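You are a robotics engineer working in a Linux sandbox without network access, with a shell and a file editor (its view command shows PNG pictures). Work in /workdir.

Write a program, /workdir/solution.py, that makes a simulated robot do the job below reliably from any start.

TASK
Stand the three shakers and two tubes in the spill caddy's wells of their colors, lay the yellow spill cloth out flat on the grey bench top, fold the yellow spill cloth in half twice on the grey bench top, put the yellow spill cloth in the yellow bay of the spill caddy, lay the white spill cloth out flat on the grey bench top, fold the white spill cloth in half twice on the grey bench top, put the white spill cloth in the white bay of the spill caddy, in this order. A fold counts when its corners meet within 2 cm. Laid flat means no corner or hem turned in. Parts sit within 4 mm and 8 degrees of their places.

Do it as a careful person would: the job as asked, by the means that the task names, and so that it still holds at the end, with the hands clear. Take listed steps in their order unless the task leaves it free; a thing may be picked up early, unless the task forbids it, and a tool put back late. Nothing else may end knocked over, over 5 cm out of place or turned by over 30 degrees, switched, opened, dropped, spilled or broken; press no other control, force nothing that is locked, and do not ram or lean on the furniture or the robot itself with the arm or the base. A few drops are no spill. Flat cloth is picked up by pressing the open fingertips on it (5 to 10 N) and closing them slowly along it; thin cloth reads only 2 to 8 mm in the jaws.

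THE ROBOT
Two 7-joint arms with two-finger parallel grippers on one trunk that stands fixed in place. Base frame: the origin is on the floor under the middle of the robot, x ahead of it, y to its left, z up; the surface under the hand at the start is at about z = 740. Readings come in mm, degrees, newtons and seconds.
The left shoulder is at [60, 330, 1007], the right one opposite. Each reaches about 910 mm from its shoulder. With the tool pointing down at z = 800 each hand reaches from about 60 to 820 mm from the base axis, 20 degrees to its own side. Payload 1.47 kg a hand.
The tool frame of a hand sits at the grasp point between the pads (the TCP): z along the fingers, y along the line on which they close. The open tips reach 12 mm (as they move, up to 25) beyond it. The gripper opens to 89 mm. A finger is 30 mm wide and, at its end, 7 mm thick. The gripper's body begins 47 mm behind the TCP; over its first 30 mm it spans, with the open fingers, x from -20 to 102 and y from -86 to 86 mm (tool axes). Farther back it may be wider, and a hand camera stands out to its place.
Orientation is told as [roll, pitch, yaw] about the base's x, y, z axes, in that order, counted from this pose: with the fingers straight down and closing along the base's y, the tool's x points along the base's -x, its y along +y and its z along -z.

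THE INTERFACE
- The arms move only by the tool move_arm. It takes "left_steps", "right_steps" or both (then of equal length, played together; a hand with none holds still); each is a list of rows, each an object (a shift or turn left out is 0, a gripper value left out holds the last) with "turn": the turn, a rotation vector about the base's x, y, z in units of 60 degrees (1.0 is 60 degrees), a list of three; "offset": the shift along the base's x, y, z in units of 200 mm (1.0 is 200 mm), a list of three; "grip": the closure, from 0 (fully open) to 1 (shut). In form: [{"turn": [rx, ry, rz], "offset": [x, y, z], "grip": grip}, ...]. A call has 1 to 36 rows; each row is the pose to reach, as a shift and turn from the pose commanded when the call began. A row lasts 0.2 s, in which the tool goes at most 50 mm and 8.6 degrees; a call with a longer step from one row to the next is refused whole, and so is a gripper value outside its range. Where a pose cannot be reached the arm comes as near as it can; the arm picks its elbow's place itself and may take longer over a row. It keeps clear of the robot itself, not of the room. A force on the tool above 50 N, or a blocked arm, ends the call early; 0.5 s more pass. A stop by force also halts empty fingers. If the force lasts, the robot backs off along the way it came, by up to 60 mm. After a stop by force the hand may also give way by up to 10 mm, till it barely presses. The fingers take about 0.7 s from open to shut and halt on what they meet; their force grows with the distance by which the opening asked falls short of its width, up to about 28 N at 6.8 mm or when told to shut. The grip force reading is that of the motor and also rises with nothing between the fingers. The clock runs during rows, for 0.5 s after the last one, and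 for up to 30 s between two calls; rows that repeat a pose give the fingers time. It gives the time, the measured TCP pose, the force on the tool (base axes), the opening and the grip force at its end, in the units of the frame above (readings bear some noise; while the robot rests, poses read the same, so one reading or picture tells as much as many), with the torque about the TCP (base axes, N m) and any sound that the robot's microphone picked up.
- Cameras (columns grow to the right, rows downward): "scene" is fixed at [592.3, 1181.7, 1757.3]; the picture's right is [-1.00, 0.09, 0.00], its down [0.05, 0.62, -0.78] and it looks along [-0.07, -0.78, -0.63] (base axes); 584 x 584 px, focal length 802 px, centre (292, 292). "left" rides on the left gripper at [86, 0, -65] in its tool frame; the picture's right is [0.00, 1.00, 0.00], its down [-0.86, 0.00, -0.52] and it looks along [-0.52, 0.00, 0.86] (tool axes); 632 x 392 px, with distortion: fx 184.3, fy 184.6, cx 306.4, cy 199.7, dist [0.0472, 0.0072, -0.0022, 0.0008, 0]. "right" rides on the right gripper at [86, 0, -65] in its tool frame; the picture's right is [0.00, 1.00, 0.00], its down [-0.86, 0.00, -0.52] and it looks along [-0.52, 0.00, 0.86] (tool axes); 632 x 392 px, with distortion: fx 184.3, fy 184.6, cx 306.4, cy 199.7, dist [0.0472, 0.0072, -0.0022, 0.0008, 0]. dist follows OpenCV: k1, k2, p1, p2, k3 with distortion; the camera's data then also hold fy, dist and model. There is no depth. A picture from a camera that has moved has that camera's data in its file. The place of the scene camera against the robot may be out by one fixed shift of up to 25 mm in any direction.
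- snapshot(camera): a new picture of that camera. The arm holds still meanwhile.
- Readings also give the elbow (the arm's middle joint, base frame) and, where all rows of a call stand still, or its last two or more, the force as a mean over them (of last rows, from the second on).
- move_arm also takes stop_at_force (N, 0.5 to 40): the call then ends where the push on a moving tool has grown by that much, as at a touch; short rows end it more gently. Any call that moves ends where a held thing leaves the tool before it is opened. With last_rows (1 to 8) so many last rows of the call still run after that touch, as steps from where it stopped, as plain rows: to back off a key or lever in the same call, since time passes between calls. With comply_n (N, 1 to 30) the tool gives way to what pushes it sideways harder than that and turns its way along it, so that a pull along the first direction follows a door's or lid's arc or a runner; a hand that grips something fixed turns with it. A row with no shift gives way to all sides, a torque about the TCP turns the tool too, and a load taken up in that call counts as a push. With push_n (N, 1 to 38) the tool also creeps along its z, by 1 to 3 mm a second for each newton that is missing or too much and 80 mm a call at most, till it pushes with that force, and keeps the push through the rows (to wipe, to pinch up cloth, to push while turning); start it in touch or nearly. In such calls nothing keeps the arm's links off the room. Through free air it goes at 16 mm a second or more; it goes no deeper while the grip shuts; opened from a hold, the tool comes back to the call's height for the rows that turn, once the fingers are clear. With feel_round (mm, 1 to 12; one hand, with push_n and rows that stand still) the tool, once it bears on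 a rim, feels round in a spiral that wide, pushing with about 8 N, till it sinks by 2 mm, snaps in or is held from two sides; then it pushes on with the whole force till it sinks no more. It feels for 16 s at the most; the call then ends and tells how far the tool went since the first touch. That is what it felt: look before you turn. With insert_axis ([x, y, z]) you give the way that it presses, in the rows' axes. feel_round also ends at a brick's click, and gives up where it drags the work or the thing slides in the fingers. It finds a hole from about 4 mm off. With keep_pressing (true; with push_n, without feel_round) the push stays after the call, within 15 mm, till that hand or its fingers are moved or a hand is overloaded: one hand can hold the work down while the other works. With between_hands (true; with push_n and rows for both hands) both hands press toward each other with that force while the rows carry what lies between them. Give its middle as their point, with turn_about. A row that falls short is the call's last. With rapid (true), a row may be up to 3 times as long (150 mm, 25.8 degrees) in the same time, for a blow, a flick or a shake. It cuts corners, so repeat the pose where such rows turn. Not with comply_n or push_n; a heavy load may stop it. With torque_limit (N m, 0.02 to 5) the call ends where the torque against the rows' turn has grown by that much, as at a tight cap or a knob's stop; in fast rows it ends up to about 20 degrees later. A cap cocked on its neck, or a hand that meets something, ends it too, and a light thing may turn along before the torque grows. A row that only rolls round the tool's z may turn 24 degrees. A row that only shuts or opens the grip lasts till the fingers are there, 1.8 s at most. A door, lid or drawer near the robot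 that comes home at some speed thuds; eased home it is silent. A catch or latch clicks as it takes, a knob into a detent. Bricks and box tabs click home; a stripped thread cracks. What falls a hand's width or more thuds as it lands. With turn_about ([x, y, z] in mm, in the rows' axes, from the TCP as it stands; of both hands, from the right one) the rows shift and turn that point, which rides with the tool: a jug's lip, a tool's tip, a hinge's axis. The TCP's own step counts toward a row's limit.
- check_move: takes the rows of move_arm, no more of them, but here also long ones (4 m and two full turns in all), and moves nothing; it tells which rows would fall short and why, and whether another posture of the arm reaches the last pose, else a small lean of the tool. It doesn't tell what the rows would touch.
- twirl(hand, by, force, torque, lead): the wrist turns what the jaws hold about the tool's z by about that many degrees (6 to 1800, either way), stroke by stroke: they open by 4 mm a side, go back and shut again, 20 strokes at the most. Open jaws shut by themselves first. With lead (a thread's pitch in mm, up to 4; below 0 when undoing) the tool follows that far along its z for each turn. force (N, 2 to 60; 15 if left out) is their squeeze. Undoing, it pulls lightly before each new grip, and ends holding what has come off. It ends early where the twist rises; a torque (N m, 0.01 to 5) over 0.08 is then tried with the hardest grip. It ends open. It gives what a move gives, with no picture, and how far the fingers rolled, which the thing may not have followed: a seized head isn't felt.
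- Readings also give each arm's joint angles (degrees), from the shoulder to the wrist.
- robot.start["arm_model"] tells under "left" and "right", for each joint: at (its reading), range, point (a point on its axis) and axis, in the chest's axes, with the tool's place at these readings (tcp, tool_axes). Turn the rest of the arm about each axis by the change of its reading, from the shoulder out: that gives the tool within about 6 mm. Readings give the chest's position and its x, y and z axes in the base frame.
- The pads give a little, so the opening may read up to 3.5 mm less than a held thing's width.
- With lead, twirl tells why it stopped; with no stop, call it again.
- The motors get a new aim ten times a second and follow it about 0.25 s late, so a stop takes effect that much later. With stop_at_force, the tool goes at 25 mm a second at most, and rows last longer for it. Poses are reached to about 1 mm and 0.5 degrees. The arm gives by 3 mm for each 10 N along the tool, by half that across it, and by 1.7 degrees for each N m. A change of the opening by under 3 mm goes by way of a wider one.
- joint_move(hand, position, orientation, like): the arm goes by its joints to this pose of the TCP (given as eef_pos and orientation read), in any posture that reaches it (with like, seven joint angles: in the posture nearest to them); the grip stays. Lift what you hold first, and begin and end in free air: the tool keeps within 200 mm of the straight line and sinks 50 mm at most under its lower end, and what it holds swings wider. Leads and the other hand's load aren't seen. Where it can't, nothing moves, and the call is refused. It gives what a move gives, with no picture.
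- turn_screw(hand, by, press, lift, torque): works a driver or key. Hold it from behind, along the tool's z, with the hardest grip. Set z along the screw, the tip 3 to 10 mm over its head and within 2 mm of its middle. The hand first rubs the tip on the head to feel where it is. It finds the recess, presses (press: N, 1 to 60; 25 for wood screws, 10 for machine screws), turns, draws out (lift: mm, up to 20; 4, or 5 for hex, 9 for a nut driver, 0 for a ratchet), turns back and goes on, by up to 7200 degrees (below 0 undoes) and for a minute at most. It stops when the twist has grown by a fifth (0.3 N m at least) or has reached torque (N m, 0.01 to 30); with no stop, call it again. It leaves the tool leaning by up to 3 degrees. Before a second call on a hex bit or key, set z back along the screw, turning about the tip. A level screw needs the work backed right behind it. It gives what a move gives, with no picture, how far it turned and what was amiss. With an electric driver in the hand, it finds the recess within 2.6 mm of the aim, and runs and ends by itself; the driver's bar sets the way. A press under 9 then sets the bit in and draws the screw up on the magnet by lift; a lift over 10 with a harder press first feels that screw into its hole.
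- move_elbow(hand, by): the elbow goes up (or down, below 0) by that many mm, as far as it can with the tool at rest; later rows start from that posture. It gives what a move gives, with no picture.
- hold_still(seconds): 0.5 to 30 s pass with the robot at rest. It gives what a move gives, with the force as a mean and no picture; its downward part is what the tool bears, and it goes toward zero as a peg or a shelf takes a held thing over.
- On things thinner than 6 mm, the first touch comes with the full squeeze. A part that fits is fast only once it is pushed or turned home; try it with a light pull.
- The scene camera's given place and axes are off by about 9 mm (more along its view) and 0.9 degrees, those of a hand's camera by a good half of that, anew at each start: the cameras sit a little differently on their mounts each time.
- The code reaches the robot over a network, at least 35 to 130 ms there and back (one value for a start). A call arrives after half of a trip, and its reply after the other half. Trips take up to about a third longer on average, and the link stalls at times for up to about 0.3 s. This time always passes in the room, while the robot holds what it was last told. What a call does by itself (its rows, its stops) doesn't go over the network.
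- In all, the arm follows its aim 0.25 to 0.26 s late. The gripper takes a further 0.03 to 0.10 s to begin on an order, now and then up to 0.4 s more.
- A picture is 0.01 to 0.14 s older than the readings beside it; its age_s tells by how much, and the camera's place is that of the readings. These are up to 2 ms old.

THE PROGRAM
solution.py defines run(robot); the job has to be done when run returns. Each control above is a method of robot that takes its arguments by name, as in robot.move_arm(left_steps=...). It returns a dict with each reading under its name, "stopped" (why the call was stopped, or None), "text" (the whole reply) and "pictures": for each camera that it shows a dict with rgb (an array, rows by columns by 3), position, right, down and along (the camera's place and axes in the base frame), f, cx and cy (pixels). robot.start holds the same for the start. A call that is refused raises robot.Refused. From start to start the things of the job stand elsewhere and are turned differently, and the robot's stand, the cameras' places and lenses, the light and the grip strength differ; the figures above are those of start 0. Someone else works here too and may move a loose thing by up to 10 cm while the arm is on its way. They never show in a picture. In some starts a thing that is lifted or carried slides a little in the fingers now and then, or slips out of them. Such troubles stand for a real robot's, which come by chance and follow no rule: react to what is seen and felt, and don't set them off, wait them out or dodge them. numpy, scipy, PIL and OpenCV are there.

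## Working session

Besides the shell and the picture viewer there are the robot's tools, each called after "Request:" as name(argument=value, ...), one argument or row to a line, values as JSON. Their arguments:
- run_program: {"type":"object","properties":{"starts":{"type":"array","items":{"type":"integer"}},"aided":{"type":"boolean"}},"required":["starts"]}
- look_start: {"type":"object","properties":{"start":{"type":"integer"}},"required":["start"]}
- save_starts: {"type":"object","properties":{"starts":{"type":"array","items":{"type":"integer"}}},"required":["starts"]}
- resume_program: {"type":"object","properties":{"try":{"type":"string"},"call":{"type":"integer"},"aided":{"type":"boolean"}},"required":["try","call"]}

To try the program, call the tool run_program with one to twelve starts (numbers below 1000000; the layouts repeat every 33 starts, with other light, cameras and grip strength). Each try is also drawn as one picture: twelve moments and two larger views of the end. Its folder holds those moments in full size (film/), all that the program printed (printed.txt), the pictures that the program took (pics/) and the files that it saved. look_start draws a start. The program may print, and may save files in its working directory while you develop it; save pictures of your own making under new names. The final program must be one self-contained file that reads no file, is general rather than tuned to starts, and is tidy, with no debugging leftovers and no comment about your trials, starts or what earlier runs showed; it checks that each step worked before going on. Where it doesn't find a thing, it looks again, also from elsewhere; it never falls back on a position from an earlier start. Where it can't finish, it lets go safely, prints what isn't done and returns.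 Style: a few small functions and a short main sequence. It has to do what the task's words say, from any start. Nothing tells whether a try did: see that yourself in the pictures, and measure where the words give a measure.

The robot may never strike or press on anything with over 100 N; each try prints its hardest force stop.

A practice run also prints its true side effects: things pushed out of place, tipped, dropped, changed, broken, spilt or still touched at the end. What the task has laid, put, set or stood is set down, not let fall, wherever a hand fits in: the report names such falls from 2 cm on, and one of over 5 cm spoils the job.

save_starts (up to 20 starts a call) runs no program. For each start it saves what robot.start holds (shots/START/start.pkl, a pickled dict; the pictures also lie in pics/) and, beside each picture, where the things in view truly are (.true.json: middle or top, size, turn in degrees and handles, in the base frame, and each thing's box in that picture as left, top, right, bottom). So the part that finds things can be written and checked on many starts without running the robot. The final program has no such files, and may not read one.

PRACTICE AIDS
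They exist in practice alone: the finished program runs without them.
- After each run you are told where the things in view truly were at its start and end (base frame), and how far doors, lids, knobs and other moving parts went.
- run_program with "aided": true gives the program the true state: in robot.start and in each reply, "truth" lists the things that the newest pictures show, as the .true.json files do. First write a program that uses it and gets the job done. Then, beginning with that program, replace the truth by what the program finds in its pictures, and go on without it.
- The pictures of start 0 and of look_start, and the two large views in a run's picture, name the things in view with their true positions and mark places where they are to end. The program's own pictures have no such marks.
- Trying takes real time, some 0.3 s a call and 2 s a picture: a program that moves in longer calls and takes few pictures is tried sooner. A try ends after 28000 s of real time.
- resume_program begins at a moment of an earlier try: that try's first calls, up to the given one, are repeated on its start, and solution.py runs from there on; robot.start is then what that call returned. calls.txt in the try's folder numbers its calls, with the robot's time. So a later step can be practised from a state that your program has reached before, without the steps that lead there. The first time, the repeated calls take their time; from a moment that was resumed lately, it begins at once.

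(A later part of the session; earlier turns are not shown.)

```bash
cd /workdir; cat dev/parts/10_core.py dev/parts/20_view.py
```

```text
"""Stock the spill caddy: stand the bottles in their wells, then flatten, fold and stow both cloths.

A hand pose is [x, y, z, turn, lean_x, lean_y] in mm and degrees: `turn` is the compass direction of
the hand's camera side, and `lean` is the way and angle by which the fingers point off straight down.
"""
import collections
import itertools
import math

import cv2
import numpy as np
from scipy import ndimage, optimize
from scipy.spatial.transform import Rotation

LEFT, RIGHT = "left", "right"
HANDS = (LEFT, RIGHT)
SIDE = {LEFT: 1.0, RIGHT: -1.0}
BENCH = 740.0
TIP = 24.5                  # the nearly shut fingertips reach this far beyond the TCP
FULL_OPEN = 88.6
TRAVEL = 990.0              # TCP height at which a hand, or a bottle in it, clears everything


class Trouble(Exception):
    """A step did not work out."""


# ---------------------------------------------------------------- geometry

def unit(v):
    return np.asarray(v, float) / max(np.linalg.norm(v), 1e-9)


def perp(v):
    return np.array([-v[1], v[0]])


def heading(v):
    return math.degrees(math.atan2(v[1], v[0]))


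def towards(degrees):
    return np.array([math.cos(math.radians(degrees)), math.sin(math.radians(degrees))])


def wrap(degrees):
    return (degrees + 180.0) % 360.0 - 180.0


def gap(a, b):
    return float(np.linalg.norm(np.asarray(a)[:2] - np.asarray(b)[:2]))


def pose(xy, z, turn, lean=(0.0, 0.0)):
    return np.array([xy[0], xy[1], z, turn, lean[0], lean[1]], float)


def raised(p, dz):
    return p + [0, 0, dz, 0, 0, 0]


def at_height(p, z):
    return raised(p, z - p[2])


def tool_axes(p):
    c, s = towards(p[3])
    lean = Rotation.from_rotvec([p[5], -p[4], 0.0], degrees=True).as_matrix()
    return lean @ np.array([[c, s, 0.0], [s, -c, 0.0], [0.0, 0.0, -1.0]])


# ---------------------------------------------------------------- the arms

UPPER_ARM, FOREARM, WRIST_OFFSET, WRIST_TO_TCP = 297.7, 351.2, 76.0, 247.0
FOREARM_KINK = math.radians(12.8)


def shoulder(hand):
    return np.array([60.0, 330.0 * SIDE[hand], 1007.0])


def bearing(hand, xy):
    return heading(np.asarray(xy)[:2] - shoulder(hand)[:2])


def wrist_turn(hand, xy, direction):
    """The value of `turn` for that direction which lies within the wrist's range at xy."""
    return bearing(hand, xy) + wrap(direction - bearing(hand, xy))


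def slack(hand, p):
    """How far (roughly in mm) a pose is from the arm's limits with the elbow up; below 0 is out of reach."""
    axes = tool_axes(p)
    z, radial = axes[:, 2], np.zeros(3)
    for _ in range(3):
        span = p[:3] - WRIST_TO_TCP * z - WRIST_OFFSET * radial - shoulder(hand)
        length, along, level = np.linalg.norm(span), unit(span), unit([*perp(span), 0.0])
        cosine = (FOREARM ** 2 + length ** 2 - UPPER_ARM ** 2) / (2 * FOREARM * length)
        droop = math.acos(np.clip(cosine, -1, 1)) + FOREARM_KINK
        under = math.cos(droop) * np.cross(level, along) - math.sin(droop) * along
        twist = math.atan(z @ level / (z @ under + math.copysign(0.1, z @ under)))
        radial = unit(np.cross(z, math.cos(twist) * level - math.sin(twist) * under))
    roll = math.degrees(math.atan2(np.cross(axes[:, 0], radial) @ z, axes[:, 0] @ radial))
    nominal = p[3] - bearing(hand, p)
    roll = nominal + wrap(roll - nominal)
    return min(UPPER_ARM + FOREARM - 3 - length, length - 165, 2 * (163 - abs(roll)), 3 * (68 - abs(math.degrees(twist))))


def way_slack(hand, poses):
    """The least slack along straight moves through the poses."""
    halves = [(a + b) / 2 for a, b in zip(poses, poses[1:])]
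    return min(slack(hand, p) for p in [*poses, *halves])


def closure(opening):
    return float(np.clip(1 - opening / FULL_OPEN, 0, 1))


class Rig:
    """The robot, with its latest readings and the corrections found for its hand cameras."""

    def __init__(self, robot):
        self.robot = robot
        self.pose, self.aim = {}, {}
        self.mount = {hand: np.zeros(6) for hand in HANDS}
        self.balance = {hand: np.ones(3) for hand in HANDS}
        self.sweep_shifts = itertools.cycle([(0, 0), (-50, 60), (-20, -70)])
        self.note(robot.start, dict.fromkeys(HANDS))

    def note(self, reply, aims):
        """Takes in a reply; `aims` gives the poses that were commanded, or None where the robot chose its own."""
        self.reply = reply
        for hand in HANDS:
            axes = Rotation.from_euler("xyz", reply[hand + "_orientation"], degrees=True).as_matrix() * [-1, 1, -1]
            lean = unit(axes[:2, 2]) * math.degrees(math.acos(np.clip(-axes[2, 2], -1, 1)))
            upright = tool_axes(pose((0, 0), 0, 0, lean)).T @ axes[:, 0]
            place = reply[hand + "_eef_pos"]
            rough = bearing(hand, place) + SIDE[hand] * reply[hand + "_joint angles"][6]
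            self.pose[hand] = np.array([*place, rough + wrap(-heading(upright) - rough), *lean])
        for hand, aim in aims.items():
            kept = aim is not None and not reply.get("stopped") and np.linalg.norm(aim - self.pose[hand]) < 6
            self.aim[hand] = 0.8 * aim + 0.2 * self.pose[hand] if kept else self.pose[hand].copy()

    def opening(self, hand):
        return self.reply[hand + "_opening"]

    def force(self, hand):
        return np.array(self.reply[hand + "_contact_force"])

    def moment(self, hand):
        return np.array(self.reply[hand + "_moment"])

    def play(self, paths, openings, **options):
        """One call of the robot: a row for each pose of the paths ({hand: poses}), with those openings."""
        steps = {}
        for hand, path in paths.items():
            start, back = self.aim[hand], tool_axes(self.aim[hand]).T
            steps[hand + "_steps"] = [
                {"offset": ((p - start)[:3] / 200).tolist(),
                 "turn": (Rotation.from_matrix(tool_axes(p) @ back).as_rotvec(degrees=True) / 60).tolist(),
                 **({} if opening is None else {"grip": closure(opening)})} for p, opening in zip(path, openings)]
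        self.note(self.robot.move_arm(**steps, **options),
                  {hand: None if "push_n" in options else path[-1] for hand, path in paths.items()})

    def move(self, ways, step=42.0, opening=None, settle=0, **options):
        """Moves hands together along straight legs ({hand: pose or poses}); tells whether they arrived."""
        ways = {hand: np.vstack([self.aim[hand], way]) for hand, way in ways.items()}
        legs = np.stack([np.diff(way, axis=0) for way in ways.values()])
        counts = np.maximum(np.linalg.norm(legs[..., :3], axis=2) / step, np.linalg.norm(legs[..., 3:], axis=2) / 7.5)
        marks = np.r_[0, np.cumsum(np.maximum(np.ceil(counts.max(axis=0)), 1))]
        ticks = np.arange(1, marks[-1] + 1 + settle)
        paths = {hand: np.stack([np.interp(ticks, marks, way[:, k]) for k in range(6)], 1) for hand, way in ways.items()}
        done = 0
        while done < len(ticks):
            swing = np.max([abs(path[done:, 3] - self.pose[hand][3]) for hand, path in paths.items()], axis=0)
            end = done + max(1, min(36, int(np.sum(np.maximum.accumulate(swing) < (75 if swing.max() > 95 else 96)))))
            self.play({hand: path[done:end] for hand, path in paths.items()}, itertools.repeat(opening), **options)
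            if self.reply["stopped"] or any(np.linalg.norm(self.pose[hand] - path[end - 1]) > 22 for hand, path in paths.items()):
                return False
            for hand in ways:
                self.centre_elbow(hand)
            done = end
        return True

    def centre_elbow(self, hand):
        """Brings a raised arm's elbow back over the line from its shoulder to its wrist, away from the walls."""
        p, joints = self.pose[hand], self.reply[hand + "_joint angles"]
        direction = bearing(hand, p[:3] - WRIST_TO_TCP * tool_axes(p)[:, 2])
        aside = (self.reply[hand + "_elbow"] - shoulder(hand))[:2] @ perp(towards(direction))
        try:
            if p[2] > TRAVEL - 45 and gap(p, (400, 0)) < 400 and abs(joints[2]) > 65 and self.opening(hand) > 45:
                upright = [-SIDE[hand] * direction, 10, 0, joints[3], 0, joints[5], joints[6]]
                self.note(self.robot.joint_move(hand=hand, position=p[:3].tolist(), like=[float(angle) for angle in upright],
                                                orientation=self.reply[hand + "_orientation"]), {hand: self.aim[hand]})
            elif p[2] > BENCH + 130 and abs(aside) > 65:
                self.note(self.robot.move_elbow(hand=hand, by=150), {hand: self.aim[hand]})
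        except self.robot.Refused as refusal:
            print("REFUSED", refusal)  #DEV
            pass

    def fingers(self, hands, openings, stance=lambda opening: 0.0, **options):
        """Takes the jaws through those openings; `stance` tells how the hands' poses change with the opening."""
        ahead = [*openings[1:], openings[-1]]
        self.play({hand: [self.aim[hand] + stance(opening) - stance(self.opening(hand)) for opening in ahead] for hand in hands},
                  openings, **options)

    def look(self, hand):
        picture = self.robot.snapshot(camera=hand)["pictures"][hand]
        return View(picture, self.mount[hand], self.balance[hand], self.pose[hand], self.opening(hand))


# ---------------------------------------------------------------- pictures

CAMERA_IN_TOOL = np.array([86.0, 0.0, -65.0])


class Grid:
    """A level raster over the bench: the first index runs along x, the second along y."""

    def __init__(self, low, high, step):
        self.low, self.step = np.array(low[:2], float), step
        counts = np.round((np.array(high[:2]) - self.low) / step).astype(int) + 1
        self.xy = self.low + step * np.stack(np.indices(counts), -1)

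    @classmethod
    def around(cls, centre, reach, step):
        return cls(np.array(centre[:2]) - reach, np.array(centre[:2]) + reach, step)

    def at(self, z):
        return np.dstack([self.xy, np.full(self.xy.shape[:2], float(z))])

    def place(self, index):
        return self.low + self.step * np.asarray(index, float)

    def peak(self, score):
        """Place and height of the highest point of a score map, finer than the raster."""
        index = np.array(np.unravel_index(np.argmax(score), score.shape))
        fine = index.astype(float)
        for axis, d in enumerate(np.eye(2, dtype=int)):
            if 0 < index[axis] < score.shape[axis] - 1:
                a, b, c = (score[tuple(index + k * d)] for k in (-1, 0, 1))
                fine[axis] += 0.5 * (a - c) / min(a - 2 * b + c, -1e-9)
        return self.place(fine), float(score.max())


BENCH_GRID = Grid((150, -950), (1100, 750), 4.0)


def box_corners(x, y, z):
    return np.array(list(itertools.product(x, y, z)), float)


class View:
    """One picture of a hand camera; `mount` and `balance` are that camera's corrections."""

    def __init__(self, picture, mount, balance, hand_pose, opening):
        self.picture, self.mount, self.balance = picture, mount, balance
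        self.rgb = np.asarray(picture["rgb"], np.float32)
        self.clear = np.zeros(self.rgb.shape[:2], np.uint8)
        self.clear[2:-2, 2:-2] = 1
        half, parts = opening / 2, [box_corners((-40, 46), (-75, 75), (-62, -42))]
        for side in (-1, 1):
            parts.append(box_corners((-21, 21), (side * (half - 7), side * (half + 19)), (-25, 22 if half > 40 else 31)))
            parts.append(box_corners((-24, 24), (side * (half - 7), side * (half + 44)), (-60, -14)))
        for part in parts:
            outline = self.pixels(hand_pose[:3] + part @ tool_axes(hand_pose).T, np.zeros(6))
            cv2.fillConvexPoly(self.clear, cv2.convexHull(outline.astype(np.int32)), 0)

    def frame(self, mount=None):
        mount = self.mount if mount is None else mount
        axes = np.stack([self.picture[k] for k in ("right", "down", "along")], 1)
        return self.picture["position"] + axes @ mount[:3], axes @ Rotation.from_rotvec(mount[3:], degrees=True).as_matrix()

    @property
    def place(self):
        return self.frame()[0]

    def pixels(self, points, mount=None):
        place, axes = self.frame(mount)
        local = (points - place) @ axes
        depth = np.maximum(local[..., 2], 1e-3)
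        x, y = np.clip(local[..., 0] / depth, -2.5, 2.5), np.clip(local[..., 1] / depth, -2.5, 2.5)
        k1, k2, p1, p2, k3 = self.picture.get("dist", np.zeros(5))
        r2 = x * x + y * y
        radial = 1 + r2 * (k1 + r2 * (k2 + r2 * k3))
        u = x * radial + 2 * p1 * x * y + p2 * (r2 + 2 * x * x)
        v = y * radial + p1 * (r2 + 2 * y * y) + 2 * p2 * x * y
        f = self.picture["f"]
        return np.stack([f * u + self.picture["cx"], self.picture.get("fy", f) * v + self.picture["cy"]], -1)

    def sample(self, points):
        """Colours at a 2-D array of points, balanced so that the bench is grey, and which points are in sight."""
        uv = self.pixels(points).astype(np.float32)
        rgb = cv2.remap(self.rgb, uv, None, cv2.INTER_CUBIC, borderMode=cv2.BORDER_REPLICATE)
        return (np.clip(rgb, 1, 255) * self.balance).astype(np.float32), cv2.remap(self.clear, uv, None, cv2.INTER_NEAREST) > 0

    def steepness(self, points):
        """Cosine of the angle between the line of sight and straight down."""
        rays = self.place - points
        return rays[..., 2] / np.linalg.norm(rays, axis=-1)


def hue_and_saturation(rgb):
    hsv = cv2.cvtColor(rgb, cv2.COLOR_RGB2HSV)
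    return hsv[..., 0], hsv[..., 1]


HUES = {"red": (3, 13, 0.38), "orange": (27, 11, 0.45), "yellow": (50, 13, 0.33),
        "green": (125, 35, 0.28), "blue": (220, 20, 0.30), "purple": (280, 28, 0.26)}


def coloured(rgb, colour):
    hue, saturation = hue_and_saturation(rgb)
    if colour == "black":
        value = rgb.max(-1)
        surroundings = cv2.morphologyEx(value, cv2.MORPH_CLOSE, np.ones((25, 25), np.uint8))
        usual = np.median(value[value > 0.5 * np.percentile(value, 90)])
        return (value < 0.68 * np.minimum(surroundings, 1.12 * usual)) & (saturation < 0.3)
    middle, spread, least = HUES[colour]
    return (abs(wrap(hue - middle)) < spread) & (saturation > least) & (rgb.max(-1) > 25)


def warmth(rgb):
    """Log ratio of red to blue: zero on the bench, whatever the shade, and above it on white cloth."""
    return np.log(rgb[..., 0] / rgb[..., 2])


def mosaic(views, grid, z, feature):
    """Mean of a feature over the views, each counting by how steeply it looks; and where any of them sees."""
    points = grid.at(z)
    total, weights = 0.0, 0.0
    for view in views:
        rgb, seen = view.sample(points)
        weight = seen * np.maximum(view.steepness(points) - 0.35, 0) ** 4
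        total, weights = total + weight * feature(rgb), weights + weight
    return (total / np.maximum(weights, 1e-12)).astype(np.float32), weights > 0


def biggest_blob(mask):
    labels, count = ndimage.label(mask)
    return labels == 1 + np.argmax(np.bincount(labels.ravel(), minlength=2)[1:]) if count else mask


def edge_match(view, centre, feature, shape, search):
    """Slides an outline over the level of `centre`, to where the feature steps up most on entering it.

    shape(offsets) gives the signed distance from the outline and which parts of it count.
    Returns the place and the height of the step, which is zero if the outline is out of sight.
    """
    size, step = 36.0, 0.75
    distance, used = shape(Grid.around((0, 0), size, step).xy)
    kernel = (-distance * np.exp(-distance ** 2 / 4.5) * used).astype(np.float32)
    grid = Grid.around(centre, size + step * round(search / step), step)
    rgb, seen = view.sample(grid.at(centre[2]))
    total = abs(kernel).sum()
    score = cv2.matchTemplate(feature(rgb).astype(np.float32), kernel * 2 / total, cv2.TM_CCORR)
    hidden = cv2.matchTemplate((~seen).astype(np.float32), abs(kernel) / total, cv2.TM_CCORR)
    inner = Grid(grid.low + size, grid.xy[-1, -1] - size, step)
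    place, strength = inner.peak(score * (hidden < 0.02))
    inside = abs(place - centre[:2]).max() < step * (round(search / step) - 0.6)
    return np.array([*place, centre[2]]), strength * inside


def camera_over(xy, height, turn, lean):
    """The hand pose that puts its camera at that height above xy."""
    p = pose((0, 0), 0, turn, lean * towards(turn))
    p[:3] = np.array([xy[0], xy[1], height]) - tool_axes(p) @ CAMERA_IN_TOOL
    return p
```

```bash
cd /workdir; cat dev/parts/30_find.py dev/parts/40_room.py
```

```text
# ---------------------------------------------------------------- finding the bench, the caddy and the bottles

RIM, FLOOR = BENCH + 32.0, BENCH + 4.0
CADDY_HALF = np.array([124.0, 182.0])
LABEL_HALF = 60.0
BAYS = {"yellow": (-30.0, -90.0), "white": (-30.0, 90.0)}
BOTTLES = {                 # radius, height, place of its well in the caddy
    "green": (12.0, 80.0, (92.0, 146.0)),
    "black": (16.0, 80.0, (92.0, 82.0)),
    "purple": (21.0, 95.0, (92.0, 12.0)),
    "blue": (21.0, 95.0, (92.0, -65.5)),
    "orange": (21.0, 95.0, (92.0, -143.5)),
}
RING_WIDTH = 8.0            # a well's coloured ring ends this far outside its bottle


def balance_colours(view):
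    """Sets the camera's colour balance so that the bench under it comes out grey."""
    rgb, seen = view.sample(Grid.around(view.place, 200, 4.0).at(BENCH))
    logs = np.log(rgb[seen])
    tints = logs - logs.mean(axis=1, keepdims=True)
    tints = tints[np.linalg.norm(tints - np.median(tints, axis=0), axis=1) < 0.13]
    cool = tints[:, 0] - tints[:, 2]
    view.balance *= np.exp(-np.median(tints[cool < np.percentile(cool, 25) + 0.03], axis=0))


def looks_like_bench(rgb):
    """Which cells of BENCH_GRID are as grey and as bright as the middle of the bench."""
    smooth = cv2.GaussianBlur(rgb, (0, 0), 1.0)
    grey = (abs(warmth(smooth)) < 0.06) & (hue_and_saturation(smooth)[1] < 0.08)
    middle = (abs(BENCH_GRID.xy - [500, 0]) < [200, 280]).all(-1)
    shade = smooth[..., 1] / np.median(smooth[middle][:, 1])
    return grey & (shade > 0.55) & (shade < 1.18)


def find_bench(views):
    """The lowest and the highest corner of the grey bench top."""
    grey, seen = mosaic(views, BENCH_GRID, BENCH, looks_like_bench)
    top = biggest_blob(ndimage.binary_opening((grey > 0.5) & seen, iterations=3))
    spans = [np.flatnonzero(top.sum(axis=1 - axis) > 25) for axis in (0, 1)]
    if not all(map(len, spans)):
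        raise Trouble("the bench top is not in sight")
    return BENCH_GRID.place([s[0] for s in spans]), BENCH_GRID.place([s[-1] for s in spans])


def on_caddy(caddy, local, z):
    """A point given in the caddy's own axes; a caddy is [x, y, turn]."""
    u = towards(caddy[2])
    return np.array([*(caddy[:2] + local[0] * u + local[1] * perp(u)), z])


def in_caddy_axes(caddy, xy):
    u = towards(caddy[2])
    return (xy - caddy[:2]) @ np.stack([u, perp(u)], 1)


def beyond_caddy(caddy, xy):
    """Distance of points from the caddy's outline, below zero inside."""
    over = abs(in_caddy_axes(caddy, xy)) - CADDY_HALF
    return np.linalg.norm(np.maximum(over, 0), axis=-1) + np.minimum(over.max(axis=-1), 0)


def spot_caddy(views, known=None):
    """The caddy's rough place, from the pattern of its red parts; None if it is not in sight.

    Bottles hide what tells its two long sides apart, so a `known` caddy is sought only at turns near its last one.
    """
    red, seen = mosaic(views, BENCH_GRID, RIM - 12, lambda rgb: coloured(rgb, "red"))
    signed, offsets = (2 * red - 1) * seen, Grid.around((0, 0), 240, BENCH_GRID.step).xy
    found = []
    for turn in np.arange(0, 360, 3) if known is None else known[2] + np.arange(-60, 61, 3):
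        caddy = np.array([0.0, 0.0, turn])
        outside = beyond_caddy(caddy, offsets)
        pattern = np.where(outside < 0, 1.0, -1.0 * (outside < 24))
        for bay in BAYS.values():
            pattern[abs(in_caddy_axes(caddy, offsets) - bay).max(-1) < LABEL_HALF] = -1
        score = cv2.filter2D(signed, -1, (pattern / abs(pattern).sum()).astype(np.float32), borderType=cv2.BORDER_CONSTANT)
        place, fit = BENCH_GRID.peak(score)
        found.append((fit, *place, turn))
    return np.array(max(found)[1:]) if max(found)[0] > 0.35 else None


def caddy_marks(view, caddy, search):
    """Well rings and label corners in the picture, each as (point in the caddy's axes, pixel)."""
    def not_red(rgb):
        return (rgb[..., 1:].max(-1) - 0.45 * rgb[..., 0]) / np.median(rgb[..., 0])

    def ring(radius):
        return lambda xy: (np.linalg.norm(xy, axis=-1) - radius, 1.0)

    def corner(signs):
        def shape(xy):
            out = in_caddy_axes(np.array([0, 0, caddy[2]]), xy) * signs
            return out.max(-1), out.min(-1) > -28
        return shape

    marks = [((*well, RIM), ring(radius + RING_WIDTH), 0.07) for radius, _, well in BOTTLES.values()]
    marks += [((*(bay + LABEL_HALF * signs), FLOOR), corner(signs), 0.25)
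              for bay in BAYS.values() for signs in np.array(list(itertools.product((-1, 1), repeat=2)))]
    found = []
    for local, shape, least in marks:
        point = on_caddy(caddy, local, local[2])
        if view.steepness(point) > 0.62:
            point, strength = edge_match(view, point, not_red, shape, search)
            if strength > least:
                found.append((local, view.pixels(point)))
    return found


def fit_caddy(views, caddy, calibrate=False):
    """The caddy's exact place from its marks, or None; `calibrate` also corrects the camera's mount."""
    mount = views[0].mount
    for search in (15, 6):
        marks = [(view, *mark) for view in views for mark in caddy_marks(view, caddy, search)]
        if len(marks) < (12 if calibrate else 3):
            return None

        def misfit(x):
            errors = [view.pixels(on_caddy(x, local, local[2]), x[3:] if calibrate else None) - pixel for view, local, pixel in marks]
            return np.r_[np.ravel(errors), 0.25 * x[3:] / [4, 4, 4, 0.5, 0.5, 0.5] if calibrate else []]

        x = np.r_[caddy, mount] if calibrate else caddy
        for scale in (3.0, 0.4):
            x = optimize.least_squares(misfit, x, loss="cauchy", f_scale=scale).x
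        caddy = x[:3]
        if calibrate:
            mount[:] = x[3:]
    agreeing = np.linalg.norm(misfit(x)[:2 * len(marks)].reshape(-1, 2), axis=1) < 1.3
    fit_caddy.debug = (len(marks), agreeing.sum(), np.median(abs(misfit(x))), marks)  #DEV
    return caddy if agreeing.sum() >= max(3, 0.55 * len(marks)) else None


def spot_cap(views, colour, top, grid, allowed=True):
    """Where a cap of that colour best fills its disc at that height and ends on its far side; and how well."""
    radius, points = BOTTLES[colour][0], grid.at(top)
    offsets = np.linalg.norm(Grid.around((0, 0), grid.step * round((radius + 4) / grid.step), grid.step).xy, axis=-1)
    disc = (offsets < radius - 1.5).astype(np.float32)
    total, weights = 0.0, 0.0
    for view in views:
        rgb, seen = view.sample(points)
        mask = (coloured(rgb, colour) & seen).astype(np.float32)
        away = np.arctan2(grid.xy[..., 1] - view.place[1], grid.xy[..., 0] - view.place[0])
        index, beyond = np.indices(mask.shape, np.float32), 0.0
        for turn in np.radians([-100, -50, 0, 50, 100]):
            shifted = index + (radius + 6) / grid.step * np.stack([np.cos(away + turn), np.sin(away + turn)])
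            beyond = beyond + ndimage.map_coordinates(mask, shifted, order=1) / 5
        weight = ndimage.binary_erosion(seen, disc) * np.maximum(view.steepness(points) - 0.4, 0) ** 2
        total, weights = total + weight * (cv2.filter2D(mask, -1, disc / disc.sum()) ** 2 - 0.65 * beyond), weights + weight
    return grid.peak(ndimage.gaussian_filter(total / (weights + 0.004) * allowed, 0.7))


def pale(rgb):
    grey = hue_and_saturation(rgb)[1] < 0.2
    return grey & (rgb[..., 1] > 1.1 * np.median(rgb[grey][:, 1])) if grey.any() else grey


def spot_fallen(views, colour, grid, allowed=True):
    """Where a bottle best seems to lie, as [x, y, direction from its foot to its cap]; and how well."""
    radius, height, _ = BOTTLES[colour]
    cap = mosaic(views, grid, BENCH + radius, lambda rgb: coloured(rgb, colour))[0]
    body = mosaic(views, grid, BENCH + radius, lambda rgb: coloured(rgb, colour) | pale(rgb))[0]
    offsets, found = Grid.around((0, 0), 72, grid.step).xy, []

    def contrast(feature, outside, counted):
        inner, outer = outside < -1.5, (outside > 3) & (outside < 11) & counted
        return cv2.filter2D(feature, -1, (inner / inner.sum() - outer / outer.sum()).astype(np.float32))

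    for turn in np.arange(0, 360, 2 * grid.step):
        along, across = offsets @ towards(turn), abs(offsets @ perp(towards(turn))) - radius
        score = contrast(cap, np.maximum(abs(along - height / 2 + 7) - 7, across), along > height / 2 - 14)
        score = score + contrast(body, np.maximum(abs(along) - height / 2, across), True)
        place, fit = grid.peak(score / 2 * allowed)
        found.append((fit, *place, turn))
    return np.array(max(found)[1:]), max(found)[0]


def measure_cap(view, colour, top, near):
    """The exact middle of a cap within reach of `near`, or None."""
    rough, fit = spot_cap([view], colour, top, Grid.around(near, 150, 2.0))
    if fit < 0.5:
        return None
    radius, away = BOTTLES[colour][0], rough - view.place[:2]
    own = np.median(view.sample(Grid.around(rough, radius / 2, 1.0).at(top))[0], axis=(0, 1))
    key = -own if colour == "black" else own - own.mean()

    def far_rim(xy):
        r = np.linalg.norm(xy, axis=-1)
        return r - radius, (xy @ unit(away) > -0.3 * r) | (np.linalg.norm(away) < radius)

    point, strength = edge_match(view, np.array([*rough, top]), lambda rgb: rgb @ key / (key @ key), far_rim, 10)
    return point[:2] if strength > 0.12 else rough if fit > 0.75 else None
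# ---------------------------------------------------------------- keeping track of the room

PARKED = {hand: pose((400, 450 * SIDE[hand]), 1030, 0) for hand in HANDS}
SURVEY = [
    {LEFT: pose((430, 380), 1070, 0, (14, 0)), RIGHT: pose((480, -330), 1080, 0, (18, 0))},
    {LEFT: pose((620, 230), 1070, 0, (40, 0)), RIGHT: pose((620, -150), 1070, 0, (40, 0))},
    {LEFT: pose((400, 260), 1070, 0, (14, 0)), RIGHT: pose((430, -30), 1070, 0, (14, 0))},
]


def other(hand):
    return LEFT if hand == RIGHT else RIGHT


def hand_boxes(opening):
    """Lowest and highest corners of boxes that hold the hand, in the tool's axes."""
    half = opening / 2
    return np.array([[(-16, -half - 12, -15), (16, half + 12, TIP)],
                     [(-20, -half - 42, -47), (20, half + 42, -15)],
                     [(-25, -80, -80), (105, 80, -47)],
                     [(-70, -55, -300), (105, 55, -77)]], float)


def hand_distance(p, opening, points):
    """The least distance of a hand in that pose from the points."""
    boxes, local = hand_boxes(opening), ((points - p[:3]) @ tool_axes(p))[:, None]
    return np.linalg.norm(np.maximum(np.maximum(boxes[:, 0] - local, local - boxes[:, 1]), 0), axis=-1).min()


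def hand_points(p, opening):
    """Points all over a hand in that pose."""
    return p[:3] + np.vstack([box_corners(*np.linspace(*box, 5).T) for box in hand_boxes(opening)]) @ tool_axes(p).T


class Room:
    """Where the bench, the caddy and the bottles were last seen."""

    def __init__(self):
        self.low = self.high = self.caddy = self.bare = self.zone = self.strip = self.free_end = None
        self.cloths = {}
        self.chance = np.random.default_rng(0)
        self.bottles = {}           # colour: [x, y] if standing, [x, y, direction] if fallen, None if not known
        self.seated = set()
        self.misses = []            # (colour, place) of sightings that a close look did not bear out

    def well(self, colour):
        return on_caddy(self.caddy, BOTTLES[colour][2], RIM)[:2]

    def inside(self, xy):
        """Distance of points from the edge of the bench, below zero outside."""
        return np.minimum(xy - self.low, self.high - xy).min(axis=-1)

    def obstacles(self, without):
        cells = Grid((-120, -178), (120, 178), 178 / 15).xy.reshape(-1, 2)
        in_bay = np.any([(abs(cells - bay) < 86).all(-1) for bay in BAYS.values()], axis=0)
        points = [on_caddy(self.caddy, cell, RIM) for cell in cells[~in_bay]]
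        for colour, (radius, height, _) in BOTTLES.items():
            xy = self.well(colour) if colour in self.seated else self.bottles.get(colour)
            if xy is not None and colour != without:
                points += [[*(xy[:2] + radius * towards(a)), z] for a in range(0, 360, 30) for z in np.linspace(BENCH, FLOOR + height, 7)]
        return np.array(points)

    def clearance(self, p, opening, obstacles):
        """The least distance of the hand from the obstacles and from the walls behind and right of the bench."""
        points = hand_points(p, opening)
        return min(hand_distance(p, opening, obstacles), self.high[0] - points[:, 0].max() - 10, points[:, 1].min() - self.low[1] - 10)


def rise(rig):
    """Brings low hands straight up, and inward as far as their reach asks."""
    for hand in HANDS:
        if rig.pose[hand][2] < TRAVEL - 50:
            up = at_height(rig.pose[hand], TRAVEL - 40)
            while slack(hand, up) < min(0, slack(hand, rig.pose[hand])) and gap(up, shoulder(hand)) > 550:
                up[:2] -= 10 * towards(bearing(hand, up))
            rig.move({hand: [at_height(rig.pose[hand], max(rig.pose[hand][2], 890)), up]})


def travel(rig, hand, goal, **options):
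    """Takes one hand to a pose in free air, with the other one out of its way."""
    idle = rig.aim[other(hand)]
    if gap(idle, PARKED[other(hand)]) > 20:
        rig.move({other(hand): [at_height(idle, max(idle[2], 890)), PARKED[other(hand)]]})
    return rig.move({hand: goal}, settle=2, **options)


def look_at(rig, hand, xy, height, turn=0.0, opening=FULL_OPEN):
    """A picture from as nearly above xy as the hand reaches; `turn` counts from the arm's own direction."""
    direction = bearing(hand, xy)
    choices = (camera_over(xy - back * towards(direction), height, direction + turn * share, lean)
               for back in range(0, 400, 25) for share in (1, 0.6) for lean in (14, 24, 34, 44))
    travel(rig, hand, next((p for p in choices if slack(hand, p) > 8), PARKED[hand]), opening=opening)
    return rig.look(hand)


def sweep(rig):
    """Pictures of the whole bench from both hands, each time from somewhat different places."""
    rise(rig)
    views, shift = [], next(rig.sweep_shifts)
    for stop in SURVEY:
        rig.move({hand: p + [*shift, 0, 0, 0, 0] for hand, p in stop.items()}, opening=FULL_OPEN, settle=2)
        views += [rig.look(hand) for hand in HANDS]
    return views


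def first_survey(rig, room):
    """Finds the bench and the caddy, and corrects the right camera's mount on the caddy's marks."""
    views = sweep(rig)
    for view in views[-2:]:
        balance_colours(view)
    room.low, room.high = find_bench(views)
    for _ in range(3):
        rough = spot_caddy(views)
        if rough is not None:
            spot = on_caddy(rough, (50, 0), RIM)[:2]
            close = [look_at(rig, RIGHT, spot, height, turn) for height, turn in ((1040, -100), (1020, 0), (1040, 100))]
            room.caddy = fit_caddy([view for view in views[1::2] + close], rough, calibrate=True)
            if room.caddy is not None:
                return note_things(room, views + close)
        views = sweep(rig)
    raise Trouble("the spill caddy was not found")


def note_things(room, views):
    room.bare = mosaic(views, BENCH_GRID, BENCH, looks_like_bench)[0] > 0.5
    for colour in BAYS:
        mask = cloth_mask(views, room, colour, BENCH_GRID)[0]
        if mask.any():
            room.cloths[colour] = BENCH_GRID.xy[mask].mean(axis=0)
    for colour in BOTTLES.keys() - room.seated:
        allowed = (room.inside(BENCH_GRID.xy) > 25) & (BENCH_GRID.xy[..., 0] > room.low[0] + 60 * (colour == "black"))
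        for place in [place for name, place in room.misses if name == colour]:
            allowed = allowed * np.where(np.linalg.norm(BENCH_GRID.xy - place[:2], axis=-1) < 25, 0.6, 1.0)
        place, fit = spot_cap(views, colour, BENCH + BOTTLES[colour][1], BENCH_GRID, allowed)
        if fit < 0.42:
            lying, lying_fit = spot_fallen(views, colour, BENCH_GRID, allowed)
            place, fit = (lying, lying_fit) if lying_fit > fit + 0.28 else (place, fit)
        room.bottles[colour] = place if fit > 0.15 else None


def survey(rig, room):
    views = sweep(rig)
    rough = spot_caddy(views, room.caddy)
    if rough is not None and np.linalg.norm(rough - room.caddy) > 12:
        print("NOTE caddy seen at", rough, room.caddy)  #DEV
        find_caddy(rig, room, rough[:2], FULL_OPEN)
    note_things(room, views)


def caddy_in_place(room, view):
    """Whether the picture shows the caddy where it was; small shifts are taken over."""
    exact = fit_caddy([view], room.caddy)
    if exact is not None:
        room.caddy = exact
        return True
    marks = caddy_marks(view, room.caddy, 5)
    return any(gap(view.pixels(on_caddy(room.caddy, local, local[2])), pixel) < 1.5 for local, pixel in marks)


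def find_caddy(rig, room, spot, opening=None):
    """Looks for the caddy from above that spot, with whatever the right hand holds."""
    for height, turn in ((1080, 0), (1110, 70), (1110, -70)):
        view = look_at(rig, RIGHT, spot, height, turn, opening)
        rough = spot_caddy([view], room.caddy)
        if rough is not None:
            exact = fit_caddy([view], rough)
            room.caddy = rough if exact is None else exact
            spot = room.caddy[:2]
            if exact is not None:
                return
```

```bash
cd /workdir; cat dev/parts/50_bottles.py dev/parts/60_outline.py
```

```text
# ---------------------------------------------------------------- bottles

GRIP_DEPTH = 15.0           # the TCP sits this far under the top of a cap
HOVER = 886.0               # TCP height with the fingertips just above the tallest bottle
CARRY = 950.0
LEANS = (0, 15, 28, 40, 48, 56, 63)


def jaws_for(colour):
    return 2 * BOTTLES[colour][0] + 26


def best_stance(room, hand, colour, xy, foot, lean):
    """The best pose with that lean for holding a bottle that stands at xy, or None."""
    obstacles, found = room.obstacles(without=colour), []
    for swing in range(-150, 151, 15):
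        turn = bearing(hand, xy) + swing
        p = pose(xy, foot + BOTTLES[colour][1] - GRIP_DEPTH, turn, lean * towards(turn))
        reach = min(slack(hand, p), slack(hand, at_height(p, CARRY)))
        free = room.clearance(p, jaws_for(colour), obstacles) if reach > 3 else 0
        if free > 5:
            found.append((min(free, 25) + 0.3 * min(reach, 40) - 0.03 * abs(swing), swing, p))
    return max(found)[2] if found else None


def carry_way(start, end):
    """Poses at carrying height between two stances, along which a held bottle stays upright."""
    lean = np.linalg.norm(end[4:])
    return [pose(p, CARRY, p[3], lean * towards(p[3])) for p in np.linspace(start, end, 7)]


def free_spots(room, colour):
    """Bare places for putting a bottle down, those best reached by both hands first."""
    xy = BENCH_GRID.xy[::8, ::8]
    free = (ndimage.distance_transform_edt(room.bare)[::8, ::8] * BENCH_GRID.step > 45) & (beyond_caddy(room.caddy, xy) > 70)
    for name, place in room.bottles.items():
        if place is not None and name != colour and name not in room.seated:
            free &= np.linalg.norm(xy - place, axis=-1) > 120
    return sorted(xy[free], key=lambda spot: gap(spot, (500, -20)))[:6]


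def plan_transfer(room, colour, direct):
    """(hand, pick pose, put pose) for a bottle: to its well if `direct`, else to a handier spot; or None."""
    start = room.bottles[colour]
    goals = [room.well(colour)] if direct else [spot for spot in free_spots(room, colour) if gap(spot, start) > 60]
    for lean in LEANS:
        for hand in [RIGHT] if direct else [RIGHT, LEFT]:
            pick = best_stance(room, hand, colour, start, BENCH, lean)
            for goal in goals if pick is not None else []:
                put = best_stance(room, hand, colour, goal, FLOOR if direct else BENCH, lean)
                if put is not None and way_slack(hand, carry_way(pick, put)) > 0:
                    return hand, pick, put
        if direct and lean >= 40:
            break
    return None


def holds_bottle(rig, hand, colour):
    return abs(rig.opening(hand) - 2 * BOTTLES[colour][0] + 1) < 5


def let_go(rig, hand, opening):
    rig.fingers([hand], [opening])
    rig.move({hand: at_height(rig.aim[hand], max(CARRY, rig.aim[hand][2]))}, step=25)


def grasp_bottle(rig, hand, colour):
    """Shuts the fingers and lifts; tells whether the bottle came along."""
    rig.fingers([hand], [2 * BOTTLES[colour][0] + 6, 0])
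    if holds_bottle(rig, hand, colour):
        rig.move({hand: at_height(rig.aim[hand], CARRY)}, step=25)
    else:
        let_go(rig, hand, jaws_for(colour))
    return holds_bottle(rig, hand, colour)


def pick_bottle(rig, room, hand, colour, pick):
    """Lifts a standing bottle; returns how far its axis lies to the camera side of the TCP, or None."""
    travel(rig, hand, [at_height(pick, CARRY), at_height(pick, HOVER)], opening=FULL_OPEN)
    room.bottles[colour] = seen = measure_cap(rig.look(hand), colour, BENCH + BOTTLES[colour][1], pick)
    print("seen", colour, seen, pick[3:])  #DEV
    if seen is None:
        room.misses.append((colour, pick))
    if seen is None or gap(seen, pick) > 12:
        return None
    pick = pose(seen, *pick[2:4], pick[4:])
    rig.move({hand: at_height(pick, HOVER - 8)}, opening=jaws_for(colour), settle=2)
    room.bottles[colour] = None
    if not rig.move({hand: pick}, step=12, stop_at_force=5):
        return let_go(rig, hand, jaws_for(colour))
    offset = (seen - rig.pose[hand][:2]) @ towards(pick[3])
    if grasp_bottle(rig, hand, colour):
        return offset
    return room.misses.append((colour, pick))


def lower_bottle(rig, hand, put):
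    """Lowers the held bottle till it bears on something; tells whether that is about as low as `put`."""
    rig.move({hand: raised(put, -8)}, step=12, stop_at_force=4)
    return rig.pose[hand][2] < put[2] + 16


def over_well(rig, room, colour, put):
    """Carries the held bottle over its well, wherever the caddy now is; returns the stance there, or None."""
    lean = np.linalg.norm(put[4:])
    for _ in range(3):
        if put is None or not rig.move({RIGHT: carry_way(rig.aim[RIGHT], put)}, settle=2):
            return None
        if not caddy_in_place(room, rig.look(RIGHT)):
            find_caddy(rig, room, room.caddy[:2])
            if gap(put, room.well(colour)) < 12:
                rig.move({RIGHT: at_height(put, CARRY)}, settle=2)
        if gap(put, room.well(colour)) < 12:
            return put if holds_bottle(rig, RIGHT, colour) else None
        put = best_stance(room, RIGHT, colour, room.well(colour), FLOOR, lean)
    return None


def insert_bottle(rig, put):
    """Lowers the held bottle into the well under it, feeling for the hole if it lands on the rim."""
    on_rim = raised(put, RIM - FLOOR)
    rig.move({RIGHT: at_height(put, CARRY - 8)})
    for _ in range(3):
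        if lower_bottle(rig, RIGHT, put):
            return True
        if rig.pose[RIGHT][2] > on_rim[2] + 14:
            return False
        touched = rig.pose[RIGHT][2]
        rig.move({RIGHT: at_height(put, touched + 4)})
    if lower_bottle(rig, RIGHT, put):
        return True
    rig.fingers([RIGHT], [0, 0], push_n=6, feel_round=5, insert_axis=[0, 0, -1])
    return rig.pose[RIGHT][2] < put[2] + 16


def put_down(rig, room, hand, colour, way):
    rig.move({hand: way[:-1]}, settle=1)
    if holds_bottle(rig, hand, colour):
        lower_bottle(rig, hand, way[-1])
    let_go(rig, hand, jaws_for(colour))
    room.misses.clear()


def free_stance(room, hand, colour, lean):
    stances = (best_stance(room, hand, colour, spot, BENCH, lean) for spot in free_spots(room, colour))
    stance = next((p for p in stances if p is not None), None)
    if stance is None:
        raise Trouble(f"there is no free spot for the {colour} bottle")
    return stance


def set_aside(rig, room, hand, colour, put):
    put_down(rig, room, hand, colour, carry_way(rig.aim[hand], put) + [put])
    room.bottles[colour] = put[:2]


def is_seated(room, view, colour):
    cap = Grid.around(room.well(colour), 60, 2.0)
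    inside = np.linalg.norm(cap.xy - room.well(colour), axis=-1) < BOTTLES[colour][0] - 4
    return coloured(view.sample(cap.at(FLOOR + BOTTLES[colour][1]))[0], colour)[inside].mean() > 0.75


def transfer(rig, room, colour, direct, plan):
    hand, pick, put = plan
    lean = np.linalg.norm(put[4:])
    offset = pick_bottle(rig, room, hand, colour, pick)
    if offset is None:
        return
    if not direct:
        return set_aside(rig, room, hand, colour, put)
    put = over_well(rig, room, colour, put)
    print("well", colour, room.well(colour), offset, room.caddy)  #DEV
    if put is not None and insert_bottle(rig, pose(room.well(colour) - offset * towards(put[3]), *put[2:4], put[4:])):
        let_go(rig, hand, jaws_for(colour))
        view = rig.look(hand)
        caddy_in_place(room, view)
        if is_seated(room, view, colour):
            room.seated.add(colour)
    elif holds_bottle(rig, hand, colour):
        rig.move({hand: at_height(rig.aim[hand], CARRY)}, step=25)
        set_aside(rig, room, hand, colour, free_stance(room, hand, colour, lean))


def fallen_grips(room, colour, lying):
    """Ways to take a fallen bottle, as (hand, pose): slanted to stand it up, or else from straight above."""
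    axis, obstacles = towards(lying[2]), room.obstacles(without=colour)
    for hand in (RIGHT, LEFT):
        near_cap = lying[:2] + (BOTTLES[colour][1] / 2 - 18) * axis
        p = pose(near_cap, BENCH + 31, wrist_turn(hand, near_cap, lying[2]), -30 * axis)
        if way_slack(hand, [p, at_height(p, CARRY)]) > 3 and room.clearance(p, jaws_for(colour), obstacles) > 6:
            yield hand, p
    upright = [(hand, pose(lying, BENCH + 27, wrist_turn(hand, lying, lying[2] + flip))) for hand in HANDS for flip in (0, 180)]
    upright = [(hand, p) for hand, p in upright if way_slack(hand, [p, at_height(p, CARRY)]) > 0]
    yield from sorted(upright, key=lambda grip: -room.clearance(raised(grip[1], 34), jaws_for(colour), obstacles))


def raise_fallen(rig, room, colour):
    """Stands a fallen bottle on a free spot, or first lays it there if the slanted hand cannot get at it."""
    rough, room.bottles[colour] = room.bottles[colour], None
    views = [look_at(rig, RIGHT if rough[1] < 150 else LEFT, rough[:2] + shift, 1030) for shift in ((0, 45), (-30, -45))]
    standing, fit = spot_cap(views, colour, BENCH + BOTTLES[colour][1], Grid.around(rough, 160, 2.0))
    if fit > 0.55:
        room.bottles[colour] = standing
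        return
    lying, fit = spot_fallen(views, colour, Grid.around(rough, 160, 2.0))
    hand, pick = next(fallen_grips(room, colour, lying), (None, None))
    print("fallen", colour, lying, fit, hand, pick)  #DEV
    if fit < 0.55 or hand is None:
        return room.misses.append((colour, rough))
    slanted = pick[4:].any()
    put = free_stance(room, hand, colour, 60 if slanted else 0)
    if not slanted:
        put = pose(put, BENCH + 30, wrist_turn(hand, put, bearing(hand, put) - 50 * SIDE[hand] + pick[3] - lying[2]))
    travel(rig, hand, [at_height(pick, CARRY), at_height(pick, HOVER)], opening=jaws_for(colour))
    if not rig.move({hand: pick}, step=12, stop_at_force=5):
        rig.move({hand: raised(rig.aim[hand], 3)})
    if grasp_bottle(rig, hand, colour):
        put_down(rig, room, hand, colour, [pose(put, CARRY, put[3]), at_height(put, CARRY), put])


def next_transfer(room):
    """The handiest bottle to move next, as (colour, direct, plan), or None."""
    waiting = [colour for colour in BOTTLES.keys() - room.seated if room.bottles[colour] is not None]
    waiting.sort(key=lambda colour: gap(room.bottles[colour], shoulder(RIGHT)))
    for direct in (True, False):
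        plans = [(colour, direct, plan) for colour in waiting for plan in [plan_transfer(room, colour, direct)] if plan]
        if plans:
            return min(plans, key=lambda choice: np.linalg.norm(choice[2][1][4:]))
    return None


def stock_bottles(rig, room):
    for _ in range(30):
        waiting = [colour for colour in BOTTLES if colour not in room.seated]
        if not waiting:
            return
        if any(room.bottles[colour] is None for colour in waiting):
            survey(rig, room)
        fallen = [colour for colour in waiting if room.bottles[colour] is not None and len(room.bottles[colour]) == 3]
        choice = None if fallen else next_transfer(room)
        print("transfer", choice and choice[:2], {c: room.bottles[c] for c in waiting}, choice and choice[2])  #DEV
        if fallen:
            raise_fallen(rig, room, fallen[0])
        elif choice is not None:
            transfer(rig, room, *choice)
        else:
            room.bottles[waiting[0]] = None
    raise Trouble("not in their wells: " + ", ".join(waiting))


# ---------------------------------------------------------------- seeing a cloth

SHEET = 250.0               # side of a spill cloth
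CLOTH = BENCH + 3.0


def yellowness(rgb):
    hue = hue_and_saturation(rgb)[0]
    return (1 - rgb[..., 2] / rgb[..., 1]) * (abs(hue - 52) < 20) / 0.7


def whiteness(rgb):
    smooth = cv2.GaussianBlur(rgb, (0, 0), 1.0)
    vivid = ndimage.binary_dilation(hue_and_saturation(smooth)[1] > 0.24, iterations=2)
    level = 3 * warmth(smooth) + np.log(rgb[..., 1])
    dull = ~vivid & (rgb[..., 1] > 0.5 * np.median(rgb[..., 1]))
    return (level - np.percentile(level[dull], 42)) * ~vivid / 0.45 if dull.any() else 0 * level


CLOTH_FEATURES = {"yellow": yellowness, "white": whiteness}
Corner = collections.namedtuple("Corner", "place back ahead angle flaw index")


class Outline:
    """The rim of a cloth as seen from above: points 1 mm apart, anticlockwise, and its corners."""

    def __init__(self, mask, grid):
        contour = max(cv2.findContours(mask.astype(np.uint8), cv2.RETR_EXTERNAL, cv2.CHAIN_APPROX_NONE)[0], key=len)
        loop = ndimage.gaussian_filter1d(grid.place(contour[:, 0, ::-1]), 1.2, axis=0, mode="wrap")
        loop = np.vstack([loop, loop[:1]])
        run = np.r_[0, np.cumsum(np.linalg.norm(np.diff(loop, axis=0), axis=1))]
        self.points = np.stack([np.interp(np.arange(run[-1]), run, loop[:, k]) for k in (0, 1)], 1)
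        self.area, self.centre = mask.sum() * grid.step ** 2, grid.xy[mask].mean(axis=0)
        self.corners = [self.corner(index) for index in self.bends()]

    def depth(self, xy):
        """How far a point lies inside the outline; below zero outside."""
        return cv2.pointPolygonTest(self.points.astype(np.float32), (float(xy[0]), float(xy[1])), True)

    def rim(self, inside, out):
        """Where a line from a point inside the outline leaves it."""
        return next(inside + d * out for d in itertools.count() if self.depth(inside + d * out) < 0.5)

    def side(self, direction):
        """The outward direction of that side of the outline which most nearly faces this way."""
        long = self.box()[1]
        return max((long, -long, perp(long), -perp(long)), key=lambda side: side @ direction)

    def between(self, first, second):
        """The points from one corner anticlockwise to another."""
        return np.roll(self.points, -first.index, 0)[:(second.index - first.index) % len(self.points) + 1]

    def bends(self, reach=22):
        back, ahead = (np.roll(self.points, k, 0) - self.points for k in (reach, -reach))
        angles = np.degrees(np.arctan2(ahead[:, 0] * back[:, 1] - ahead[:, 1] * back[:, 0], (back * ahead).sum(1))) % 360
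        return np.flatnonzero((angles < 140) & (angles == ndimage.minimum_filter1d(angles, 2 * reach + 1, mode="wrap")))

    def corner(self, index):
        """The bend at that point; its flaw is near zero if it is sharp and square, like a corner of the cloth."""
        lines = []
        for sign in (-1, 1):
            side = self.points.take(index + sign * np.arange(8, 42), axis=0, mode="wrap")
            direction = np.linalg.svd(side - side.mean(0))[2][0]
            lines += [side.mean(0), direction * np.sign(direction @ (side[-1] - side[0]))]
        start, back, end, ahead = lines
        tip = start + back * np.linalg.lstsq(np.c_[back, -ahead], end - start, rcond=None)[0][0]
        blunt = np.linalg.norm(self.points - tip, axis=1).min()
        angle = math.degrees(math.acos(np.clip(back @ ahead, -1, 1)))
        flaw = abs(angle - 88) / 16 + max(blunt - 2, 0) / 4
        return Corner(tip if blunt < 6 else self.points[index], back, ahead, angle, flaw, index)

    def box(self):
        """The smallest rectangle round the cloth: its middle, the direction of its long side, and both sides."""
        middle, sides, turn = cv2.minAreaRect(self.points.astype(np.float32))
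        return np.array(middle), towards(turn + 90 * (sides[1] > sides[0])), max(sides), min(sides)


def cloth_mask(views, room, colour, grid):
    """The cells covered by that cloth, and the cells that are in sight."""
    feature, seen = mosaic(views, grid, CLOTH, CLOTH_FEATURES[colour])
    valid = seen & (beyond_caddy(room.caddy, grid.xy) > 2) & (room.inside(grid.xy) > (14 if colour == "white" else -80))
    bare = (valid & ~ndimage.binary_dilation(feature > 0.45, iterations=int(12 / grid.step))).astype(np.float32)
    blur = lambda image: cv2.GaussianBlur(image, (0, 0), 45 / grid.step)
    mask = valid & (feature - blur(feature * bare) / (blur(bare) + 0.02) > 0.45)
    mask = ndimage.binary_fill_holes(ndimage.binary_closing(mask, iterations=2))
    return biggest_blob(ndimage.binary_opening(mask)), seen


def see_cloth(rig, room, colour):
    """The cloth's outline, from as many pictures as it takes to see all round it."""
    views, spot = [], room.cloths.setdefault(colour, room.zone)
    for _ in range(6):
        hand = RIGHT if gap(room.cloths[colour], shoulder(RIGHT)) < 760 and room.cloths[colour][1] < room.zone[1] + 170 else LEFT
        views.append(look_at(rig, hand, spot, 1120))
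        grid = Grid.around(room.cloths[colour], 330, 1.5)
        mask, seen = cloth_mask(views, room, colour, grid)
        if mask.sum() * grid.step ** 2 < 3000:
            survey(rig, room)
            views, spot = [], room.cloths[colour]
            continue
        room.cloths[colour] = grid.xy[mask].mean(axis=0)
        unseen = ndimage.binary_dilation(mask, iterations=4) & ~seen
        if not unseen.any() or len(views) == 3:
            return report(Outline(mask, grid), views, colour)  #DEV
        spot = (grid.xy[biggest_blob(unseen)].mean(axis=0) * 2 + room.cloths[colour]) / 3
    raise Trouble(f"the {colour} cloth was not found")


def report(o, views, colour):  #DEV
    import glob  #DEV
    g = Grid.around(o.centre, 210, 1.25); im = np.dstack([mosaic(views, g, CLOTH, lambda r: r[..., k])[0] for k in (2, 1, 0)])  #DEV
    im = np.clip(im, 0, 255).astype("u1")[::-1, ::-1].copy(); px = lambda p: tuple(int(v) for v in ((g.xy[-1, -1] - p) / 1.25)[::-1])  #DEV
    for p in o.points[::12]: cv2.circle(im, px(p), 0, (0, 0, 255), 1)  #DEV
    for c in o.corners: cv2.putText(im, f"{c.angle:.0f}/{c.flaw:.1f}", px(c.place), 0, .4, (255, 0, 0), 1)  #DEV
    n = len(glob.glob("o_*.png")); b = o.box()  #DEV
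    cv2.putText(im, f"{P.get('tag', '')} {o.area ** .5:.0f} {b[2]:.0f}x{b[3]:.0f}", (3, 330), 0, .5, (0, 0, 255), 1); cv2.imwrite(f"o_{n:02d}_{colour}.png", im)  #DEV
    print("SEE", n, colour, P.get("tag"), len(views), o.centre, f"side {o.area ** .5:.1f} box {b[2]:.1f} {b[3]:.1f}", [(round(c.angle), round(float(c.flaw), 1)) for c in o.corners])  #DEV
    return o  #DEV
P = {}  #DEV
```

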